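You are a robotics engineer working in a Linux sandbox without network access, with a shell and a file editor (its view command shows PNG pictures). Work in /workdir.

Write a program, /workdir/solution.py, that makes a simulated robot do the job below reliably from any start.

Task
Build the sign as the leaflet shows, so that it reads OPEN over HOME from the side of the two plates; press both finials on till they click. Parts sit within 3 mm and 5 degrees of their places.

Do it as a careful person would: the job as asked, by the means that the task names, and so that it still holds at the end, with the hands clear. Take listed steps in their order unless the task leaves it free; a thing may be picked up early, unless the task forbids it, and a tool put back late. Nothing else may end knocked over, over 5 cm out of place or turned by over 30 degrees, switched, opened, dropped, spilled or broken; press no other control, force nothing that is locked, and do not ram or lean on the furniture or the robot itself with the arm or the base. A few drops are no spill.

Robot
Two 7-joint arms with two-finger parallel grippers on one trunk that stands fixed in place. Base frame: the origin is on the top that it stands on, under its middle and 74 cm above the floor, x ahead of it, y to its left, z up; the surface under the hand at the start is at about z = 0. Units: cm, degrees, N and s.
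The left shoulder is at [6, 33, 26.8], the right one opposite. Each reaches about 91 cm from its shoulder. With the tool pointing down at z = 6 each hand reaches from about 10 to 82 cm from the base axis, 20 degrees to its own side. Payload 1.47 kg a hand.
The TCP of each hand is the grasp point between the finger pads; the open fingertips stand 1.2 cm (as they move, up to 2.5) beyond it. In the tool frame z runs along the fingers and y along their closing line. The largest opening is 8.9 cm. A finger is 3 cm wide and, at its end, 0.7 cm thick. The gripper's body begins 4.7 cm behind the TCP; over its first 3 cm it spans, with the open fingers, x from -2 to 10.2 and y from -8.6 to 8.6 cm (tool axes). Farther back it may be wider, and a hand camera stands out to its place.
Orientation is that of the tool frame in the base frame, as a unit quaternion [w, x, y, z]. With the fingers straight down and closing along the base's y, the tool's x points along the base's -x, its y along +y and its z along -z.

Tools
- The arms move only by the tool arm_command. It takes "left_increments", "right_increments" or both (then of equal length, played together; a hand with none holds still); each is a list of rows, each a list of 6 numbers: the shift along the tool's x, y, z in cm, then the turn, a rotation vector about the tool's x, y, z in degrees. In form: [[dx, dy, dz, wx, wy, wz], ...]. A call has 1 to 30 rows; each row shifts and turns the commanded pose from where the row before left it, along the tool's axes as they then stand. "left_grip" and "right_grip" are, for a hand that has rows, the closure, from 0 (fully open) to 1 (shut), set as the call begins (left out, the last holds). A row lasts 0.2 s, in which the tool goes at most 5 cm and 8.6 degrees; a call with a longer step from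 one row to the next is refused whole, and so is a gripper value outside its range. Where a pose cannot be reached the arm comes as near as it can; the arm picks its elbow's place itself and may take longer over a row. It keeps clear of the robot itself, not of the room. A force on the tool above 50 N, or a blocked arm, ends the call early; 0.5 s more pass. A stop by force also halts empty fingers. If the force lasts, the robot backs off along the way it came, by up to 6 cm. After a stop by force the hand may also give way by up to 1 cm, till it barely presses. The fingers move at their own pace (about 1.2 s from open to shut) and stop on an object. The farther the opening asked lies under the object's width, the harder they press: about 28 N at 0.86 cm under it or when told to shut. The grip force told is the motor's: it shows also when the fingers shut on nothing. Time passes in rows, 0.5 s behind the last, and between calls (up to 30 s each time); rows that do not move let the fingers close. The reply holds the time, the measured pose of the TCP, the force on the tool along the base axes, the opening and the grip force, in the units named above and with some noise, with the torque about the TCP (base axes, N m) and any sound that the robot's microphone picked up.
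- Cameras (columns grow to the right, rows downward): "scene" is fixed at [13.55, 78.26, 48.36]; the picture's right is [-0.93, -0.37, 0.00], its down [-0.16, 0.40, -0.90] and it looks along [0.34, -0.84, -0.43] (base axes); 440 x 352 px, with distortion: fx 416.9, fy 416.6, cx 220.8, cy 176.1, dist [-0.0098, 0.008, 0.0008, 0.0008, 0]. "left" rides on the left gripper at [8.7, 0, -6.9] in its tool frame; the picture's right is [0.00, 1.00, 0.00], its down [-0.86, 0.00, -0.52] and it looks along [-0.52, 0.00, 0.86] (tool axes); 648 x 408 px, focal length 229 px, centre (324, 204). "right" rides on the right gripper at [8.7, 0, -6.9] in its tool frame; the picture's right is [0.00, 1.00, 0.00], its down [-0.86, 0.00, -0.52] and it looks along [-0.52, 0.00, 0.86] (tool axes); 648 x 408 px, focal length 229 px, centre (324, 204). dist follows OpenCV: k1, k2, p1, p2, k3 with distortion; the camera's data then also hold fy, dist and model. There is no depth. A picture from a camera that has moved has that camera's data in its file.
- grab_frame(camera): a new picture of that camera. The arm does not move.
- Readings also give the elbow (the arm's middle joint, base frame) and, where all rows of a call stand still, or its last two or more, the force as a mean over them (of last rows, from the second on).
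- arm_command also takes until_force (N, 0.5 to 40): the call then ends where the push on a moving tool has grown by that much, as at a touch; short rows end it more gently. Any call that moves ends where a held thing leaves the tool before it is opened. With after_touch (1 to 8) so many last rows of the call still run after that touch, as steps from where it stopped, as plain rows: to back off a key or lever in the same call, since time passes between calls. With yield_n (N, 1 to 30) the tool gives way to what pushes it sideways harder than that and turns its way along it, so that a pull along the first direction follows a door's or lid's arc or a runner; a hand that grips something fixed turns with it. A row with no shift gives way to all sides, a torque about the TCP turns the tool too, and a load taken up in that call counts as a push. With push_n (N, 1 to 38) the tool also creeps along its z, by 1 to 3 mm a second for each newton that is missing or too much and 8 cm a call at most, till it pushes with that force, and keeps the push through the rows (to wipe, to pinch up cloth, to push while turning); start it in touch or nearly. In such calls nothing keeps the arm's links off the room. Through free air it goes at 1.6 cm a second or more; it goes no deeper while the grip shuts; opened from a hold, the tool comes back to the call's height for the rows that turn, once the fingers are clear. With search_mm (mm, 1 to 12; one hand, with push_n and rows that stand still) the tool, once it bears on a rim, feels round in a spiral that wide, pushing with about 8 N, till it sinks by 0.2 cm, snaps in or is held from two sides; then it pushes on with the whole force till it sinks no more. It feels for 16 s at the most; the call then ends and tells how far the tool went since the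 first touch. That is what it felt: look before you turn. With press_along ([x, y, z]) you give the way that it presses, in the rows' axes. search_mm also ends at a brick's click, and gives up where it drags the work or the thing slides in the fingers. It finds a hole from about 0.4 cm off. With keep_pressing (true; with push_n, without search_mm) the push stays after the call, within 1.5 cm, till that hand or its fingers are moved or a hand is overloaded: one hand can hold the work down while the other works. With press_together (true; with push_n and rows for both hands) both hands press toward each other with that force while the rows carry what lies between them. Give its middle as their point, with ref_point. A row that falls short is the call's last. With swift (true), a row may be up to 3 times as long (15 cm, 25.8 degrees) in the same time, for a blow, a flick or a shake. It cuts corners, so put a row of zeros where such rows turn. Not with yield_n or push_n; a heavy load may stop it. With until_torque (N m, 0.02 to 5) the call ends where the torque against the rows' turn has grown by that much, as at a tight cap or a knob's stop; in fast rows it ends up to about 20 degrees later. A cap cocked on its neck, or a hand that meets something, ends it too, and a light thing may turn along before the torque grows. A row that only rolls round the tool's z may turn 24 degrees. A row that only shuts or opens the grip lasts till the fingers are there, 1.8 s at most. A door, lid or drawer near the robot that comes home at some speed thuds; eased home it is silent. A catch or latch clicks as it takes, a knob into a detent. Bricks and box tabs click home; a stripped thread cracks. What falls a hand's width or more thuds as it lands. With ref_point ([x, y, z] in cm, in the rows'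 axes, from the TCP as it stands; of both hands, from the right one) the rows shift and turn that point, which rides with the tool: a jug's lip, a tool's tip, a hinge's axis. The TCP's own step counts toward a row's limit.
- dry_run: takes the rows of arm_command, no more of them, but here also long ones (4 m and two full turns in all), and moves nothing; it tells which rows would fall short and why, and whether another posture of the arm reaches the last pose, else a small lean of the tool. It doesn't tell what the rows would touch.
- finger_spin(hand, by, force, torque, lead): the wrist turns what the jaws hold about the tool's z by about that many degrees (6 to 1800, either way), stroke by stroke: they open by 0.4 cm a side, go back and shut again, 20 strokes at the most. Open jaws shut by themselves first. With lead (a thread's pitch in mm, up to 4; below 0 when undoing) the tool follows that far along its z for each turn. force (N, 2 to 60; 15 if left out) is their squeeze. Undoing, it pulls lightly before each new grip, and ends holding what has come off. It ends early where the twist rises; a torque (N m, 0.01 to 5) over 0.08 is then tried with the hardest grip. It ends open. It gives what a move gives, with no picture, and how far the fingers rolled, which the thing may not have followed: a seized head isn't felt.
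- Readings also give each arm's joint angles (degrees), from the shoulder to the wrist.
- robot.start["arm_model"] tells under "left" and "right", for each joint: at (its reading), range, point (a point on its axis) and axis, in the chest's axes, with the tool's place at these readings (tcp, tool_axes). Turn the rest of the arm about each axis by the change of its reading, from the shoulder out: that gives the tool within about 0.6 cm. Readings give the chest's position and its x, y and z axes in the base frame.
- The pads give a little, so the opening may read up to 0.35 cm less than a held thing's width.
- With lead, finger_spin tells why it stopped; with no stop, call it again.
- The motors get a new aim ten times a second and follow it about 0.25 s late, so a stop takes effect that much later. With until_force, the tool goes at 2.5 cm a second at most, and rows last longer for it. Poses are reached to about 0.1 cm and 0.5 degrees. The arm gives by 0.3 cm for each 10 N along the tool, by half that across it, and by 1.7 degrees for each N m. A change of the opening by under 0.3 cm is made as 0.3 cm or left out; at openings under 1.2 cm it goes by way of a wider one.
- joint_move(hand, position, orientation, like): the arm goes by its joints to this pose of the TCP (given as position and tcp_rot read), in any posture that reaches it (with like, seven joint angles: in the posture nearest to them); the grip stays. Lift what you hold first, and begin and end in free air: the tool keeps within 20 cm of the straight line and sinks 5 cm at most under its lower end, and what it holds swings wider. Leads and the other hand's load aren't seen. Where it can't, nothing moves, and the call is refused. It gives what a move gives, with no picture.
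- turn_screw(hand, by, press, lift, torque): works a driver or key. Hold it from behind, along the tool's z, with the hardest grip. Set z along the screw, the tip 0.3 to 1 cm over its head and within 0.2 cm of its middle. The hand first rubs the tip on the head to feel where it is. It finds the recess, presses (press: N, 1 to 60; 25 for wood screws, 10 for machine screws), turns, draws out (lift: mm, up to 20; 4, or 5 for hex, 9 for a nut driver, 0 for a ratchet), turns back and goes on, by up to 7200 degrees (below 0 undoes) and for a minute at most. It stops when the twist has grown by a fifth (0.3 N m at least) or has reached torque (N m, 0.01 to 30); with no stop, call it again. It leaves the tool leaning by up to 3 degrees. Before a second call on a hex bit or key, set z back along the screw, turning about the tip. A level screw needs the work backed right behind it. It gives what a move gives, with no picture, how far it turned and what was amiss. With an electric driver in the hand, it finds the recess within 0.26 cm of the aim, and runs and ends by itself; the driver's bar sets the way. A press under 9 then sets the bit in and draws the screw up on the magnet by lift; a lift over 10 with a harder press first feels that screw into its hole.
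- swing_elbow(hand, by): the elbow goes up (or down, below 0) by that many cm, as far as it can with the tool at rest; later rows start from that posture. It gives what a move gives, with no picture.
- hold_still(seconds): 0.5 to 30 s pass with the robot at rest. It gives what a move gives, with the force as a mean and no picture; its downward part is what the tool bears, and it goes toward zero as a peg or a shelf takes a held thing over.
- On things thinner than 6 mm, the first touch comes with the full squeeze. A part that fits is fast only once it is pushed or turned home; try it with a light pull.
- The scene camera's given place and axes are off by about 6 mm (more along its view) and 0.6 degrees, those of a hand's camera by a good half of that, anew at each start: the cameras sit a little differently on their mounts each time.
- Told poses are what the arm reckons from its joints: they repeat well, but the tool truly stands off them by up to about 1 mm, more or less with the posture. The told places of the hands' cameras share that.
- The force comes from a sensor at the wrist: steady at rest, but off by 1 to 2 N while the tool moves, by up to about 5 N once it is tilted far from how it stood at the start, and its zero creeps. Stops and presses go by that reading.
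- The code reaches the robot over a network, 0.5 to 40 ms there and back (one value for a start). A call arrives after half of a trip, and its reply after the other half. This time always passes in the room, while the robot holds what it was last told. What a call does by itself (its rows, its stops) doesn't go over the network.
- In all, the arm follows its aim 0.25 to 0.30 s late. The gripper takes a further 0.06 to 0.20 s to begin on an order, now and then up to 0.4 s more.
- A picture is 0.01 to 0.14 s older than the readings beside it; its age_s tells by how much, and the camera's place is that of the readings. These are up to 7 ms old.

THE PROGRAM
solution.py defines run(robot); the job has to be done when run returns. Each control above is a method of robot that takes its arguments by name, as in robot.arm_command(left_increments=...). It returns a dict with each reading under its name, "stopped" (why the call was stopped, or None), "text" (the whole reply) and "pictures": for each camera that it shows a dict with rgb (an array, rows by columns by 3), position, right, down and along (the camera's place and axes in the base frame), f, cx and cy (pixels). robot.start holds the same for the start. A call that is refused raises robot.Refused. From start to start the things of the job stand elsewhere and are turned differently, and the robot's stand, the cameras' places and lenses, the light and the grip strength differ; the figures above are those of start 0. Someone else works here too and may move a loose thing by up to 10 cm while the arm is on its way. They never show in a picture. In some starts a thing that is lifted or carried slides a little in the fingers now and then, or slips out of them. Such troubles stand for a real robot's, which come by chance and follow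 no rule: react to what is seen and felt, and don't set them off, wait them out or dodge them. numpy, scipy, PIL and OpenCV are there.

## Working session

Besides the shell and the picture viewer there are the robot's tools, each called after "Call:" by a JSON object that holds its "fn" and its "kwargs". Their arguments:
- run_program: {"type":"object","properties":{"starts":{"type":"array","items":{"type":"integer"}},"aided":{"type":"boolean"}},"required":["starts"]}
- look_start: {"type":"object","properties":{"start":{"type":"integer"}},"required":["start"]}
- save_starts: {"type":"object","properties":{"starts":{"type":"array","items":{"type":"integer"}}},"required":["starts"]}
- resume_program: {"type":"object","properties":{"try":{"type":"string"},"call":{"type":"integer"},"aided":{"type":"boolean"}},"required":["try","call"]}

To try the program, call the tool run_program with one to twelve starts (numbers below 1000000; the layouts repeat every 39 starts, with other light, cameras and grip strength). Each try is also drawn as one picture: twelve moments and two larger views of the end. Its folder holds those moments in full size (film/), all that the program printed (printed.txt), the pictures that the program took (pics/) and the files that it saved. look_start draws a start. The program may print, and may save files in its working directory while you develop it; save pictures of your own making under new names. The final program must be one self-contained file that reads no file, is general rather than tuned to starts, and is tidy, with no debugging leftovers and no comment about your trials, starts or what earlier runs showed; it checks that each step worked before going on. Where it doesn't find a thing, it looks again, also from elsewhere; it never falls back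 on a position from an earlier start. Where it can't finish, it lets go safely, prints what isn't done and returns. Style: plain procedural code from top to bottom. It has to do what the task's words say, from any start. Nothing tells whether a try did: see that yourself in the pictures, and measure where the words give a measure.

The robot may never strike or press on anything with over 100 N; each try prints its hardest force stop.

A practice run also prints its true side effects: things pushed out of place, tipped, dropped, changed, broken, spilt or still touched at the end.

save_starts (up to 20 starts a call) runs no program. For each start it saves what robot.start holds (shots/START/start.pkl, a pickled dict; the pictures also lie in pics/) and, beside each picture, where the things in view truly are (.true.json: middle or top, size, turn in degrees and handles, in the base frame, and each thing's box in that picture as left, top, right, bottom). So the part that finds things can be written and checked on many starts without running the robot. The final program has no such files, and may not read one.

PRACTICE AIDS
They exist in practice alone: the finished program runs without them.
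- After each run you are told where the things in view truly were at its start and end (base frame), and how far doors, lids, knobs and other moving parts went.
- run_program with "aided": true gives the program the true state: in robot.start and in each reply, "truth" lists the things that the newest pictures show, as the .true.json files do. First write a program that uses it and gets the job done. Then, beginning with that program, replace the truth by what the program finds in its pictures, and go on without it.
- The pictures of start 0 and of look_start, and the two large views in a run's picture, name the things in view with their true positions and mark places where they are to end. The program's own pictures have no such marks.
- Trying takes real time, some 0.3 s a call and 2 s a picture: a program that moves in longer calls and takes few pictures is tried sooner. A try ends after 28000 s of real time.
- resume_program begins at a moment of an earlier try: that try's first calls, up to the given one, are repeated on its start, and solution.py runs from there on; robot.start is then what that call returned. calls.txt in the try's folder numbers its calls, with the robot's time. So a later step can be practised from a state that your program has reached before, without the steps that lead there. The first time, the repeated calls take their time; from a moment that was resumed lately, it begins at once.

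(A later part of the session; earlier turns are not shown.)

```bash
cd /workdir && cat src/f_move.py src/g_plan.py
```

```text
# ---------------------------------------------------------------- moving

PARK = np.array([-50.0, -35, 0, 120, 0, 95, -40])
FULL_GAP = 8.88


def call(control, **arguments):
    state["reading"] = getattr(state["robot"], control)(**arguments)
    state["clicks"] += any(sound in str(state["reading"].get("heard")) for sound in ("snap", "click"))
    return state["reading"]


def closure(gap):
    return float(np.interp(gap, (0, 1.81, 3.59, 5.27, FULL_GAP), (1, 0.8, 0.6, 0.4, 0)))


def rows_between(start, end, step, swing=8.0):
    """Rows that lead the tool along the straight line from one pose to another."""
    way, spin = end[:3, 3] - start[:3, 3], rotvec(inv(start) @ end)
    n = max(1, int(np.ceil(max(length(way) / step, length(spin) / swing))))
    return [[*map(float, (start @ turn(*spin * i / n))[:3, :3].T @ way / n), *map(float, spin / n)]
            for i in range(n)]


def play(hand, rows, gap=None, **options):
    """Plays rows; tells whether they all ran."""
    if gap is not None:
        options[hand + "_grip"] = closure(gap)
    for i in range(0, len(rows), 30):
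        if call("arm_command", **{hand + "_increments": rows[i:i + 30]}, **options)["stopped"]:
            return False
    return True


def near(a, b, distance, angle):
    return length(a[:3, 3] - b[:3, 3]) < distance and length(rotvec(inv(a) @ b)) < angle


def glide(hand, goal, step=3.0, gap=None, **options):
    """Moves the tool straight to a pose; tells whether it got there. Rows count from the pose
    that was last commanded, where that is known."""
    aimed = moved(state["aimed"][hand], state["bias"][hand])
    ran = play(hand, rows_between(aimed if near(aimed, tool(hand), 0.15, 0.7) else tool(hand), goal, step), gap, **options)
    state["aimed"][hand] = moved(goal if ran else tool(hand), -state["bias"][hand])
    return ran and near(tool(hand), goal, 0.5, 2.5)


def set_gap(hand, gap):
    if abs(gap_of(hand) - gap) > 0.2:
        play(hand, [[0.0] * 6], gap)


def room_at(hand, q, obstacles):
    """The room, up to 3 cm, that the arm and its load have in these postures."""
    poses, gap, load = chain(hand, q)[2], gap_of(hand), state["load"]
    room = np.minimum(arm_room(hand, q, gap, obstacles), 3.0)
    close = distances(placed(poses, hand_points(round(gap, 1))[0][::12]), obstacles).min(1) < 7
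    if close.any():
        room[close] = np.minimum(room[close], hand_room(poses[close], gap, obstacles))
    if load and load["hand"] == hand:
        room = np.minimum(room, distances(placed(poses @ load["pose"], part_points(load["kind"])), obstacles).min(1))
    return room


def risk(hand, a, b, obstacles):
    """A cost of the straight line in joint space between two postures: inf where something is in the way."""
    count = int(abs(b - a)[:6].max() / 1.8 + abs(b - a)[6] / 8) + 4
    shares = np.sin(np.linspace(0, np.pi / 2, count)) ** 2
    q, gone = a + np.outer(shares, b - a), shares * abs(b - a)[:6].max()
    room = room_at(hand, q, obstacles)
    if room.min() < min(0.3, room[0] - 0.05, room[-1] - 0.05):
        return np.inf
    spare = berth(hand, q[np.r_[0:count:3, -1]], gap_of(hand), reserved_for(hand))
    wanted = np.minimum(np.minimum(room[0] + gone / 10, room[-1] + (gone[-1] - gone) / 10), 2.8)
    return 8 * max(0, (wanted - room).max() - 0.3) + 3 * max(0, min(0, spare[0], spare[-1]) - spare.min() - 0.5)


def stepping_stones(hand, ends, obstacles):
    """Free postures above and on the robot's side of two others, and some high up between them."""
    stones = []
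    for q, pose in zip(ends, chain(hand, ends)[2]):
        inward = unit((state["arm_model"][hand]["point"][0] - pose[:3, 3]) * (1, 1, 0))
        shifts = [max(height - pose[2, 3], 5) * UP + way * inward for height in (22, 29, 37) for way in (0, 10, 20)]
        shifts += [3 * UP, 6 * UP, 10 * UP, 3 * UP + 10 * inward, 3 * UP - 7 * pose[:3, 2]]
        found, arrived = converge(hand, np.array([moved(pose, by) for by in shifts]), np.tile(q, (len(shifts), 1)))
        stones += [*found[arrived], np.r_[q[0], PARK[1:6], q[6]], np.r_[q[0], -10, 0, 115, 0, 75, q[6]]]
    pairs = np.array(stones)[state["dice"].integers(len(stones), size=(2, 16))]
    stones = np.r_[stones, pairs.mean(0) + state["dice"].normal(size=(16, 7)) * (15, 15, 10, 20, 20, 25, 40)]
    stones = stones[~np.tril(abs(stones[:, None] - stones).max(2) < 5, -1).any(1)]
    return stones[np.isfinite(awkwardness(hand, stones)) & (room_at(hand, stones, obstacles) > 2)
                  & (berth(hand, stones, gap_of(hand), reserved_for(hand)) > -1)]


def route(hand, end, refused):
    """The best postures by which to go to another, or None: high up with an empty hand, low with a
    load. Ways are checked as they are needed."""
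    obstacles, ends = obstacles_for(hand) + [TABLE], np.array([joints(hand), end])
    stones = np.r_[ends, stepping_stones(hand, ends, obstacles)]
    costs = (abs(stones[:, None] - stones) / (45, 45, 45, 45, 60, 60, 90)).max(2) + 0.3
    heights = chain(hand, stones)[2][:, 2, 3]
    dislike = np.maximum(heights - 14, 0) / 6 if state["load"] else np.maximum(30 - heights, 0) / 15
    costs *= 1 + np.maximum(dislike[:, None], dislike)
    checked = np.zeros(costs.shape, bool)
    for posture in refused:
        costs[0, abs(stones - posture).max(1) < 12] = np.inf
    while True:
        total, before = shortest_path(np.where(checked | (checked.sum() < 400), costs, np.inf), indices=0,
                                      return_predecessors=True)
        if not np.isfinite(total[1]):
            return None
        path = [1]
        while path[0]:
            path.insert(0, before[path[0]])
        unchecked = [(a, b) for a, b in zip(path, path[1:]) if not checked[a, b]]
        if not unchecked:
            return stones[path[1:]]
        for a, b in unchecked:
            extra = risk(hand, stones[a], stones[b], obstacles)
            costs[a, b], checked[a, b] = costs[a, b] + extra, True
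            if extra > 1:
                break


def straight(hand, a, b):
    """Whether the tool goes fairly straight along a line in joint space."""
    path = chain(hand, np.linspace(a, b, 11))[2][:, :3, 3]
    chord = np.linspace(path[0], path[-1], 11)
    return length(path - chord).max() < 14 and path[:, 2].min() > min(path[0, 2], path[-1, 2]) - 3.5


def joint_move(hand, q):
    """Asks for a move to a posture; tells whether the robot took it on."""
    pose = chain(hand, q)[2][0]
    x, y, z, w = Rotation.from_matrix(pose[:3, :3]).as_quat().tolist()
    try:
        call("joint_move", hand=hand, position=pose[:3, 3].tolist(), orientation=[w, x, y, z], like=q.tolist())
    except state["robot"].Refused:
        return False
    state["aimed"][hand] = pose
    return True


def trace(hand, q):
    """Leads the tool by rows along the path that a line in joint space gives it."""
    poses = chain(hand, np.linspace(joints(hand), q, int(abs(q - joints(hand)).max() / 6) + 2))[2]
    play(hand, [row for a, b in zip(poses, poses[1:]) for row in rows_between(a, b, 4.0)])
    state["aimed"][hand] = poses[-1]


def follow(hand, q):
    """Goes to a posture along the straight line in joint space, in legs as long as the robot takes.
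    Tells whether it arrived, or gives None if a move was stopped."""
    for _ in range(7):
        start = joints(hand)
        legs = [start + share * (q - start) for share in (1, 0.6, 0.35, 0.2, 0.1, 0.05)]
        legs = [leg for leg in legs if straight(hand, start, leg)]
        leg = next((leg for leg in legs[:3] if joint_move(hand, leg)), None)
        if leg is None:
            trace(hand, leg := legs[0])
        if state["reading"]["stopped"]:
            return None
        points, _, poses = chain(hand, [q, leg, joints(hand)])
        if length(points[1] - points[2]).max() > 9 or not near(poses[1], poses[2], 2, 6):
            return False
        if near(poses[0], poses[1], 0.01, 0.1):
            return True
    return False


def travel(hand, q):
    """Takes the arm to a posture through free air; tells whether it arrived."""
    if not state["load"] and room_at(hand, joints(hand)[None], obstacles_for(hand) + [TABLE])[0] < 0.5:
        withdraw(hand)
    refused = []
    while len(refused) < 3 and (stones := route(hand, q, refused)) is not None:
        for stone in stones:
            arrived = abs(stone - joints(hand)).max() < 0.5 or follow(hand, stone)
            if not arrived:
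                break
        if arrived is not False:
            return bool(arrived)
        refused.append(stone)
    state["missed"].append((hand, q))
    return False


def parked(hand):
    return abs(joints(hand) - PARK)[:6].max() < 10


def park(hand):
    return parked(hand) or travel(hand, np.r_[PARK[:6], joints(hand)[6]])


def go_to(hand, q, gap):
    """Parks the other arm and takes this one to a posture, with its fingers at this opening."""
    if not park(other(hand)):
        return False
    set_gap(hand, gap)
    return travel(hand, q)


def withdraw(hand, distance=7.0):
    """Draws the hand out from among the parts by the freest straight way."""
    start, obstacles, choices = tool(hand), obstacles_for(hand) + [TABLE], []
    for share in np.linspace(0, 1, 5):
        out = unit(share * UP - (1 - share) * start[:3, 2]) * distance
        poses = np.array([moved(start, k * out) for k in (0.1, 0.2, 0.35, 0.5, 0.75, 1)])
        q, arrived = converge(hand, poses, np.tile(joints(hand), (len(poses), 1)))
        room = np.minimum(hand_room(poses, gap_of(hand), obstacles), arm_room(hand, q, gap_of(hand), obstacles))
        choices.append((min(room.min(), 0.3) * 10 + room[-1] - 5 * (~arrived).sum(), poses[-1]))
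    return glide(hand, max(choices, key=lambda choice: choice[0])[1], 1.5)


def look(hand):
    view = make_view(hand, state["robot"].grab_frame(camera=hand)["pictures"][hand], gap_of(hand))
    state["bias"][hand] = state["bias"][hand] + view["tool"][:3, 3] - tool(hand)[:3, 3]
    return view


def viewpoint(point, azimuth, height, lean, turns):
    """The hand and posture from which a camera best sees a point from about this side."""
    options = np.array([(a, b, c) for a in turns for b in (0, 15, 30) for c in (0, 7, 14)], float)
    goals = np.array([shift(*point) @ turn(z=azimuth + a) @ turn(y=-lean - b) @ shift(z=height + c) @ DOWN
                      for a, b, c in options])
    penalties = np.c_[abs((options[:, 0] + 90) % 180 - 90), options[:, 1:]] @ (1 / 40, 1 / 20, 1 / 7)
    best = None, None, np.inf
    for hand in HANDS:
        obstacles = obstacles_for(hand, alone=True)
        blocking = [box for box in obstacles if distances(point[None], [box])[0] > 0.2]
        blocked = hidden((goals @ MOUNT)[:, :3, 3], point, blocking)
        room = np.where(hand_room(goals, FULL_GAP, obstacles + [TABLE]) > 2, 0, np.inf)
        q, cost = postures(hand, goals)
        q, cost = q.reshape(-1, 7), (cost + (penalties + 3 * blocked + room)[:, None]).ravel()
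        q, cost = q[np.argsort(cost)[:60]], np.sort(cost)[:60]
        cost += np.where(arm_room(hand, q, FULL_GAP, obstacles + [TABLE]) > 2, 0, np.inf)
        cost += doubt(hand, q, FULL_GAP) + 0.5 * ((hand == "left") != (point[1] > 0))
        if cost.min() < best[2]:
            best = hand, q[cost.argmin()], cost.min()
    return best[:2]


def visit(viewpoints):
    """Takes a picture from each of the viewpoints that can be reached."""
    views = []
    for hand in sorted(HANDS, key=parked):
        stops = [q for which, q in viewpoints if which == hand]
        while stops:
            if go_to(hand, stops.pop(np.argmin([abs(q - joints(hand)).max() for q in stops])), FULL_GAP):
                views.append(look(hand))
    return views

# ---------------------------------------------------------------- planning

SLOT_DEPTH = 1.6
JAW_PLAY, RELEASE_PLAY = 1.4, 0.6
HARD_GRIP, HARD_CARRY = 8, 11


def holds(kind, upright):
    """Ways to hold a part: closing axis, spot, width, how far the fingertips pass the spot, cost."""
    if kind in GLYPHS:
        return [(1, (0, 0, 5), GLYPH_THICKNESS, 1.3, 0), (0, (0, 0, 5), 4.1, 1.7, 4), (0, (0, 0, 2.6), 4.3, 1, 5),
                (2, (0, 0, 3.45), 6.9, 1, 7)]
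    if kind == "post":
        return [(axis, (0, 0, z), 1.8, 1.3, abs(z - 6) / 5) for z in (4.5, 6, 7.8) for axis in (0, 1)]
    if kind == "finial":
        return [(1, BALL, 2 * BALL_RADIUS, 1.3, 0), (2, (0, 0, 1.7), 3.4, 1.3, 3)]
    if kind == "rail":
        return [(1, (x, 0, 1.1), 3.4, 0.7, abs(x) / 4) for x in (0, -6.2, 6.2)]
    span = SIZE[kind][0]
    if upright:
        return [(1, (x, 0, 2), 1.6, -0.5, abs(x) / 3) for x in (0, 2 - span / 2, span / 2 - 2)]
    return ([(1, (x, 0, z), 1.6, 1, 1) for x in (2.5 - span / 2, span / 2 - 2.5) for z in (1.8, 2.6)]
            + [(2, (x, 0, 1.8), 3.6, 1, 1) for x in (0, 3 - span / 2, span / 2 - 3)]
            + [(0, (0, 0, 1.8), span, 1, 4)] * (span + JAW_PLAY < FULL_GAP))


def grips_for(kind, pose):
    """Tool poses that grip a part where it rests, with their widths and costs."""
    found, floor = [], max(0, apply(pose, part_points(kind))[:, 2].min()) + 0.25
    for axis, spot, width, past, cost in holds(kind, pose[2, 2] > 0.9):
        slope = np.arcsin(np.clip(pose[2, axis], -1, 1))
        frame = shift(*apply(pose, spot)) @ turn(z=heading(pose[:3, axis]) - 90) @ turn(x=np.degrees(slope))
        reach = min(past, (frame[2, 3] - floor - (width / 2 + 1.4) * abs(np.sin(slope))) / np.cos(slope))
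        if abs(slope) > 0.85 or reach < min(past, -0.45):
            continue
        for lean in (0, 15, -15, 30, -30, 45, -45, 60, -60):
            side = np.sign(lean or 1) * 1.55
            corner = (frame @ shift(side * (1 - abs(lean) / 45), 0, -reach) @ turn(y=lean)
                      @ shift(x=-side, z=fingertip(width)))
            found += [(corner @ DOWN @ turn(z=flip), width, cost + (lean / 35) ** 2 + 3 * abs(slope)) for flip in (0, 180)]
    if not found:
        return np.zeros((0, 4, 4)), np.zeros(0), np.zeros(0)
    poses, widths, costs = map(np.array, zip(*found))
    body = hand_points(FULL_GAP)[0]
    clear = [distances(apply(each, body[body[:, 2] < -4.6]), part_obstacles(kind, pose)).min() > 0.2 for each in poses]
    costs += 0.5 * np.maximum(7 - distances((poses @ MOUNT)[:, :3, 3], part_obstacles(kind, pose)), 0)
    return poses[clear], widths[clear], costs[clear]


def table_room(poses, width, slack=0.0):
    """The room between the hand's body and the table, or 0 where the fingers would come too low."""
    points, margins = hand_points(round(width, 1))
    heights = placed(poses, points)[..., 2] + slack
    return np.where(heights.min(1) > 0.15, heights[:, margins > 0.4].min(1) - 1, 0)


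def approaches(hand, poses, outs, widths, play, obstacles, loads=None):
    """For tool poses and the shifts that lead away from them: the postures at the outer ends and their
    costs. The fingers stand wider than widths by play; loads holds the points of what is carried.
    Once a part is in the hand, a little less room will do."""
    shifts, slack = np.tile(np.eye(4), (len(poses), 1, 1)), 0.3 if state["load"] else 0.0
    room = np.zeros(len(poses))
    for width in np.unique(widths):
        room[widths == width] = table_room(poses[widths == width], width, slack)
    sunk = 0 if loads is None else np.minimum(distances(loads, obstacles).min(1), 0)
    for share in (0, 0.1, 0.3, 0.6, 1):
        shifts[:, :3, 3] = share * outs
        for width in np.unique(widths[room > 0.1]):
            chosen = (widths == width) & (room > 0.1)
            room[chosen] = np.minimum(room[chosen], hand_room((shifts @ poses)[chosen], width + play, obstacles) + slack / 2)
        if loads is not None:
            room = np.minimum(room, distances(loads + share * outs[:, None], obstacles).min(1) - sunk + 0.3)
    best, costs, clear = np.zeros((len(poses), 7)), np.full(len(poses), np.inf), np.flatnonzero(room > 0.1)
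    if len(clear):
        q, cost = postures(hand, poses[clear])
        index, seed = np.nonzero(np.isfinite(cost))
        if len(index):
            q, cost, index = q[index, seed], cost[index, seed], clear[index]
            outer, arrived = converge(hand, (shifts @ poses)[index], q)
            arm = np.minimum(*(arm_room(hand, each, 3.0, obstacles + [TABLE]) for each in (q, outer)))
            cost = np.maximum(cost, awkwardness(hand, outer)) + np.where(arrived & (arm > 1), 0, np.inf)
            cost += np.clip(1 - arm / 4, 0, 1) * 2 + np.clip(1 - room[index], 0, 1) * 4
            cost += np.maximum(doubt(hand, q, 3.0), doubt(hand, outer, 3.0))
            for i in np.argsort(-cost):
                best[index[i]], costs[index[i]] = outer[i], cost[i]
    return best, costs


def pick_options(part):
    """All grips of a part that a hand can take."""
    kind, pose = part["kind"], part["pose"]
    poses, widths, costs = (np.concatenate([column] * 2) for column in grips_for(kind, pose))
    outs, options = np.tile(UP * 8, (len(poses), 1)), []
    outs[len(poses) // 2:] = -poses[len(poses) // 2:, :3, 2] * 8 + UP
    points = apply(pose, part_points(kind))
    costs[len(poses) // 2:] += 0.3 if points[:, 2].min() < 1 else 6
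    for hand in HANDS if len(poses) else ():
        q, cost = approaches(hand, poses, outs, widths, JAW_PLAY, obstacles_for(hand, part, alone=True),
                             np.tile(points, (len(poses), 1, 1)))
        options += [{"hand": hand, "grip": inv(pose) @ poses[i], "width": widths[i], "out": outs[i], "posture": q[i],
                     "cost": costs[i] + cost[i]} for i in np.flatnonzero(np.isfinite(cost))]
    return options


def put_options(hand, part, grips, widths, goals, rise):
    """For each grip the best of the goal poses: its index, the posture above it and a cost."""
    poses = (goals[None] @ grips[:, None]).reshape(-1, 4, 4)
    q, cost = approaches(hand, poses, np.tile(UP * rise, (len(poses), 1)),
                         np.repeat(widths, len(goals)), RELEASE_PLAY, obstacles_for(hand, part, alone=True))
    cost = cost.reshape(len(grips), -1)
    best = np.arange(len(grips)), cost.argmin(1)
    return best[1], q.reshape(len(grips), -1, 7)[best], cost[best]


def turned_alike(kind, pose):
    count = SYMMETRY.get(kind, 1)
    return np.array([pose @ turn(z=360 * i / count) for i in range(count)])


def lean_cost(poses):
    return (np.degrees(np.arccos(np.clip(-poses[..., 2, 2], -1, 1))) / 40) ** 2


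def unfit(pose, width):
    """A first cost of letting go of a part with the tool at this pose."""
    return lean_cost(pose) if table_room(pose[None], width)[0] > 0.1 else np.inf


def plan_carry(part, options, goals, rise):
    """The best of the options to grip a part for taking it to one of the goal poses, or None."""
    best = None
    for hand in HANDS if len(goals) else ():
        plans = [{**option, "cost": option["cost"] + unfit(goals[0] @ option["grip"], option["width"]) + 0.4 * parked(hand)}
                 for option in options if option["hand"] == hand]
        plans = sorted((plan for plan in plans if np.isfinite(plan["cost"])), key=cost_of)
        for i in range(0, len(plans), 8):
            batch = plans[i:i + 8]
            if batch[0]["cost"] + 0.5 > cost_of(best):
                break
            _, _, costs = put_options(hand, part, np.array([plan["grip"] for plan in batch]),
                                      np.array([plan["width"] for plan in batch]), goals, rise)
            best = min([best] + [{**plan, "cost": plan["cost"] + cost} for plan, cost in zip(batch, costs)], key=cost_of)
    return best


def cost_of(plan):
    return plan["cost"] if plan else np.inf


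def open_places(part, rest=None):
    """Poses in which a part can be put down in the open, away from the sign: as it was laid out,
    unless another way to rest is given."""
    plinth, rest = state["parts"][0]["pose"], rests_of(part["kind"])[0] if rest is None else rest
    cells = np.dstack([GROUND, np.full(GROUND.shape[:2], 1.5)])[::4, ::4].reshape(-1, 3)
    offsets = cells - state["leaflet"][:3, 3]
    cells = cells[(cells[:, 0] > 14) & (offsets[:, 0] < -4) & (offsets[:, 1] > -28) & (offsets[:, 1] < 40)]
    room = distances(cells, obstacles_for("left", part, alone=True)) - max(SIZE[part["kind"]]) / 2
    room = np.minimum(room, distances(cells, [block(plinth, (-17.5, 17.5), (-5.6, 40), (0, 3))]) - 4)
    worth, places = np.minimum(room, 6) - length(cells - plinth[:3, 3]) / 30, []
    while len(places) < 8 * 12 and room[worth.argmax()] > 0.5 and np.isfinite(worth.max()):
        cell = cells[worth.argmax()]
        places += [shift(*cell[:2]) @ turn(z=yaw) @ rest for yaw in range(0, 360, 30)]
        worth[length(cells - cell) < 9] = -np.inf
    return np.array(places).reshape(-1, 4, 4)


def stopovers(part, rest, goals, rise):
    """The places at which a part best rests like this on its way to one of the goal poses, and the
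    cost of carrying it on from there."""
    places = open_places(part, rest)
    grips, widths, costs = grips_for(part["kind"], rest)
    if not (len(places) and len(grips) and len(goals)):
        return places[:0], np.inf
    grips, onward = inv(rest) @ grips, np.full(len(places), np.inf)
    costs = costs + [unfit(goals[0] @ grip, width) for grip, width in zip(grips, widths)]
    likely = np.argsort(costs)[:max(min(340 // len(goals), np.isfinite(costs).sum()), 1)]
    for hand in HANDS:
        totals = costs[likely] + put_options(hand, part, grips[likely], widths[likely], goals, rise)[2]
        for total, i in sorted(zip(totals, likely))[:2]:
            if np.isfinite(total):
                _, picks = approaches(hand, places @ grips[i], np.tile(UP * 8, (len(places), 1)),
                                      np.full(len(places), widths[i]), JAW_PLAY, obstacles_for(hand, part, alone=True))
                onward = np.minimum(onward, total + picks)
    best = np.argsort(onward)[:24]
    return places[best[onward[best] < onward.min() + 3]], onward.min()


def best_stopovers(part, goals, rise):
    """Where to put a part down for a new grip: as it was laid out, or first on another face."""
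    (usual, *others), options = rests_of(part["kind"]), pick_options(part)
    places = stopovers(part, usual, goals, rise)[0]
    choices = [(cost_of(plan_carry(part, options, places, 4)), places)]
    if options and choices[0][0] > 2 * HARD_CARRY:
        for rest in others:
            between, onward = stopovers(part, rest, places, 4)
            choices.append((cost_of(plan_carry(part, options, between, 4)) + onward, between))
    return min(choices, key=lambda choice: choice[0])[1]


def pick_cost(part, among):
    """The cost of the best grip of a part, if only these other parts were there."""
    parts, state["parts"] = state["parts"], among
    cost = min(map(cost_of, pick_options(part)), default=np.inf)
    state["parts"] = parts
    return cost


def shut_in_by(kind, pose):
    """The loose parts that would be hard to take once a part of this kind stands at this pose."""
    sign = state["parts"][:1] + state["seated"]
    return [part for part in loose() if distances(part["pose"][:3, 3], part_obstacles(kind, pose)) < 20
            and pick_cost(part, sign + [{"kind": kind, "pose": pose}]) > max(HARD_GRIP, pick_cost(part, sign) + 1)]


def loose():
    return [part for part in state["parts"][1:] if part["pose"] is not None and "seat" not in part]
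```

```bash
cd /workdir && cat src/h_look.py
```

```text
# ---------------------------------------------------------------- looking round

# Places over the table, from the plinth, and the ways in which the camera faces there.
STATIONS = ((12, 32, 180), (12, 26, 60), (-2, 40, 110), (-16, 32, 160), (-14, 16, -110), (8, 8, 130),
            (-18, -4, 180), (10, -4, -60), (12, -26, -130), (-2, -30, -70), (-16, -24, -160), (-16, -8, -70))
GROUPS = (["rail"], ["day"], ["time"], ["post"], ["finial"], list(GLYPHS))


def best_plinth(views):
    finds = [find for spot in likely_spots(votes(views, "wood", 3.0), "plinth", np.eye(4), 3)
             for find in search("plinth", spot, np.eye(4), views, 2.0, 0.4) if find["match"][1] > 0.45]
    return max(finds, key=lambda find: find["match"][0])["pose"] if finds else None


def find_plinth(views):
    """Finds the plinth and the leaflet behind it, in these views or else in more from high above."""
    for y in (0, -35, 30, None):
        pose = best_plinth(views)
        if pose is not None:
            leaflet, share = find_leaflet(views, pose)
            if share > LEAST_MATCH["white"]:
                state["parts"][0]["pose"], state["leaflet"] = pose, leaflet
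                return True
        if y is not None:
            views += visit([viewpoint(np.array([32.0, y, 0]), 0, 32, 0, (0, -30, 30))])
    return False


def tour(stations, middle, height):
    return visit([viewpoint(middle * (1, 1, 0) + (x, y, 0), azimuth, height, 0, (0, -30, 30))
                  for x, y, azimuth in stations])


def close_up(part):
    """A viewpoint that shows a part well: the face of a letter or plate, or anything else from above."""
    kind, pose = part["kind"], part["pose"]
    lean = 15 if kind in GLYPHS or kind in PLATE_X else 0
    return viewpoint(middle_of(kind, pose)[:3, 3], heading(pose[:3, 1]), 13, lean, (0, -25, 25, 180, 155, 205))


def lost(among=None):
    return [part for part in among or state["parts"] if part["pose"] is None]


def lose(part, spot):
    """Notes that a part has to be looked for, first near this spot."""
    part.update(pose=None, traces=part["traces"][-2:] + [spot], stopped_over=False)


def identify(views, manner):
    """Finds the lost parts in these views; those that are in doubt get a closer look."""
    for kinds in GROUPS:
        parts = [part for part in lost() if part["kind"] in kinds]
        doubtful = [part for part in locate(parts, views, manner) if part["excess"] < 0.11 or part["lead"] < 60 or manner]
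        views += visit([close_up(part) for part in doubtful])
        for part in doubtful:
            lose(part, middle_of(part["kind"], part["pose"])[:3, 3])
        for part in locate([part for part in parts if doubtful and part["pose"] is None], views, manner):
            if part["excess"] < (0.04, 0.12, 0.2)[0 if part["kind"] == "finial" else manner]:
                part["pose"] = None
            elif manner and part["kind"] in PLATE_X and print_side(part, views) < 0:
                part["pose"] = part["pose"] @ shift(z=SIZE[part["kind"]][2]) @ turn(x=180)
    for part in loose():
        y = middle_of(part["kind"], part["pose"])[1, 3] - state["leaflet"][1, 3]
        state["sides"] = min(state["sides"][0], y - 7), max(state["sides"][1], y + 5)


def print_side(plate, views):
    """How much lighter a plate's faces are near its top edge, where its words are, than near the other."""
    (width, depth, height), pose = SIZE[plate["kind"]], plate["pose"]
    total, weights = 0.0, 0.2 / 30 ** 2
    for view in nearest_views(views, middle_of(plate["kind"], pose)[:3, 3], 6):
        eye = apply(inv(pose), camera_of(view)[:3, 3])
        points = apply(pose, corners(np.linspace(-0.3, 0.3, 30) * width, (np.sign(eye[1]) * depth / 2,), np.linspace(0.4, height - 0.4, 10)))
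        pixels, distance = project(view, points)
        if (in_sight(view, pixels, distance) & ~hidden(points, camera_of(view)[:3, 3], cover_for(plate) + [TABLE])).all():
            lower, upper = sample(view["smooth"], pixels).min(1).reshape(30, 2, 5).mean((0, 2)) + 10
            weight = max(abs(unit(eye)[1]) - 0.3, 0) / length(eye) ** 2
            total, weights = total + weight * np.log(upper / lower), weights + weight
    return total / weights


def look_all_over(parts, views, manners):
    """Tours the table, from other sides each time, till these parts are found; tells whether they are."""
    for turn_by, nearer in ((100, 8), (-100, 3)):
        stations = [(x - nearer, y, azimuth + turn_by) for x, y, azimuth in STATIONS]
        views += tour(stations, state["parts"][0]["pose"][:3, 3], 26)
        if found(parts, views, manners):
            return True
    return False


def found(parts, views, manners):
    for manner in manners:
        if lost(parts):
            identify(views, manner)
    return not lost(parts)


def survey():
    """Finds all that belongs to the job; tells whether at least the plinth shows."""
    views = [make_view(hand, state["reading"]["pictures"][hand], gap_of(hand)) for hand in HANDS]
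    if not find_plinth(views):
        return False
    views += tour(STATIONS, state["parts"][0]["pose"][:3, 3], 26)
    calibrate(views)
    if not found(state["parts"], views, [AS_LAID]):
        look_all_over(state["parts"], views, [AS_LAID])
    return True


def find_again(parts, spot, manner):
    """Looks for parts that aren't where they were, and for any that went with them: first round
    that spot, then all over."""
    for part in parts:
        lose(part, spot if part["pose"] is None else part["pose"][:3, 3])
    views = tour([(0, 0, azimuth) for azimuth in (0, 90, 180, 270)], spot, 22)
    for part in loose():
        shares = [refit(part, view)[1] for view in views if shows_well(view, part, 42)]
        if shares and np.mean(shares) < 1:
            lose(part, part["pose"][:3, 3])
            parts = parts + [part]
    manners = range(manner, PROPPED + 1)
    return found(parts, views, manners) or look_all_over(parts, views, manners)


# ---------------------------------------------------------------- watching parts

IN_HAND = np.array([0.15, 0.03, 0.1, 0.3, 0.7, 0.3])
SLID = np.array([0.4, 0.03, 0.4, 0.3, 1.0, 0.3])
SIGN_PLAY = np.array([0.3, 0.3, 0.15, 0.15, 0.15, 0.6])
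SEAT_PLAY = np.array([0.08, 0.08, 0.3, 2.0, 2.0, 1.0])


def cover_for(part):
    """What may hide a part's edges."""
    return [box for each in known() if each is not part for box in part_obstacles(each["kind"], each["pose"])]


def best_slide(models, view, axes, span):
    """The shift along two axes that best lays models (kind, pose, cover) on a view's edges."""
    slides = np.mgrid[-10:11, -10:11].reshape(2, -1).T / 10
    found = sum(agreement(view, kind, pose, "coarse", slides * span, cover, axes)[0] for kind, pose, cover in models)
    return shift(*slides[np.argmax(found * (1 - 0.15 * length(slides)))] * span @ axes)


def refit(part, view):
    """The best pose of a loose part near its known one, and how well the view bears it out."""
    kind, cover = part["kind"], cover_for(part)
    pose = best_slide([(kind, part["pose"], cover)], view, np.eye(3)[:2], 1.0) @ part["pose"]
    pose = refine(kind, pose, [view], ON_TABLE / (3, 3, 1, 1, 1, 2), middle_of(kind, pose), cover=cover)
    return pose, match(kind, pose, [view], cover)[1] / LEAST_MATCH[COLOUR[kind]]


def still_there(part, view):
    """Refines a loose part's pose in a close view; tells whether it shows there."""
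    pose, borne_out = refit(part, view)
    there = borne_out > 1.3 or borne_out > 1 and tint(part["kind"], pose, [view]) > 0.4
    if there:
        part["pose"] = pose
    return there


def shows_well(view, part, distance):
    """Whether most of a part's place is in a view, within this distance."""
    kind, pose, eye = part["kind"], part["pose"], camera_of(view)[:3, 3]
    points = seen_outline(view, kind, pose, cover_for(part) + robot_obstacles())[0]
    return (length(pose[:3, 3] - eye) < distance
            and in_sight(view, *project(view, points)).sum() > 0.7 * len(outline(kind, apply(inv(pose), eye))[0]))


def vanished(part, view):
    return shows_well(view, part, 28) and refit(part, view)[1] < 0.6


def crosswise_share(view, kind, pose):
    """How well a view bears out those edges of a held part that show a slide between the pads."""
    found, sought = agreement(view, kind, pose, "fine", crosswise=True)
    return found[0] / (sought + 5)


def see_held(view, closely=True):
    """Notes where the held part is in the hand. It may have slid or swung between the pads."""
    load = state["load"]
    kind, expected, pads = load["kind"], view["tool"] @ load["pose"], view["tool"] @ shift(z=1.5)
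    pose = refine(kind, expected, [view], IN_HAND, pads, (3, 2, 2, 1.5)) if closely else expected
    share = crosswise_share(view, kind, pose)
    if share < (0.5 if closely else 0.25):
        slides, rivals = np.mgrid[-1.5:1.51:0.15, -1.5:1.51:0.15].reshape(2, -1).T, [(share + 0.15, pose)]
        for notch in (0, -1, 1, -2, 2, -4, 4, -6, 6):
            swung = pads @ turn(y=notch * 26 / max(SIZE[kind])) @ inv(pads) @ expected
            found, _ = agreement(view, kind, swung, "coarse", slides, axes=pads[:3, [0, 2]].T, crosswise=True)
            slide = slides[np.argmax(found * (1 - 0.2 * length(slides)))]
            rival = refine(kind, moved(swung, pads[:3, [0, 2]] @ slide), [view], SLID, pads, (5, 4, 3, 2, 2, 1.5))
            rivals.append((crosswise_share(view, kind, rival) - 0.1 * abs(notch) ** 0.7 - 0.1 * length(slide), rival))
        pose = max(rivals, key=lambda rival: rival[0])[1]
    load["pose"] = inv(view["tool"]) @ pose


def moved_models(models, motion):
    return [(kind, motion @ pose, [(motion @ middle, half, radius) for middle, half, radius in cover])
            for kind, pose, cover in models]


def see_sign(view, cover):
    """How the plinth and all that sits on it stand off their known places in this view, or None."""
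    plinth = state["parts"][0]
    models = [(part["kind"], part["pose"], cover + cover_for(part)) for part in [plinth] + state["seated"]]
    slid = best_slide(models, view, view["told"][:3, :2].T, 0.6)
    motion = fit_together(moved_models(models, slid), [view], SIGN_PLAY, slid @ plinth["pose"], (4, 3, 2, 2, 1.5)) @ slid
    found, sought = np.sum([np.hstack(agreement(view, kind, pose, "fine", cover=boxes))
                            for kind, pose, boxes in moved_models(models, motion)], 0)
    state["dbg"] = found, sought
    return motion if found > 0.35 * sought else None


def see_base(base, view, cover):
    """The pose of the plinth or the rail as this view shows it, or None. Their places are noted."""
    motion = see_sign(view, cover)
    if motion is None:
        return None
    plinth = state["parts"][0]
    shown, pose = motion @ plinth["pose"], motion @ base["pose"]
    if base is not plinth:
        pose = refine(base["kind"], pose, [view], np.array([0.1, 0.1, 0.03, 0.1, 0.1, 0.3]), reaches=(3, 2, 1.5),
                      cover=cover + cover_for(base))
        base["seat"] = levelled(inv(shown) @ pose, base["seat"][2, 3])
    move_sign(levelled(shown, 0))
    return pose


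def levelled(pose, height):
    return shift(*pose[:2, 3], height) @ turn(z=heading(pose[:3, 0]))


def move_sign(pose):
    state["parts"][0]["pose"] = pose
    for part in state["seated"]:
        part["pose"] = part["base"]["pose"] @ part["seat"]


def find_sign(views):
    """Finds the plinth anew; tells whether it shows."""
    pose = best_plinth(views) if views else None
    if pose is not None:
        move_sign(pose)
    return pose is not None


def sits(part, base, seat, view):
    """Whether a view shows a part in its seat."""
    kind, cover = part["kind"], cover_for(part)
    shown = see_base(base, view, [])
    if shown is None:
        return False
    pose = refine(kind, shown @ seat, [view], SEAT_PLAY, cover=cover)
    share = match(kind, pose, [view], cover)[1]
    state["dbg"] = share, inv(shown @ seat) @ pose
    return share > LEAST_MATCH[COLOUR[kind]] and near(pose, shown @ seat, 0.28, 4.5)
```

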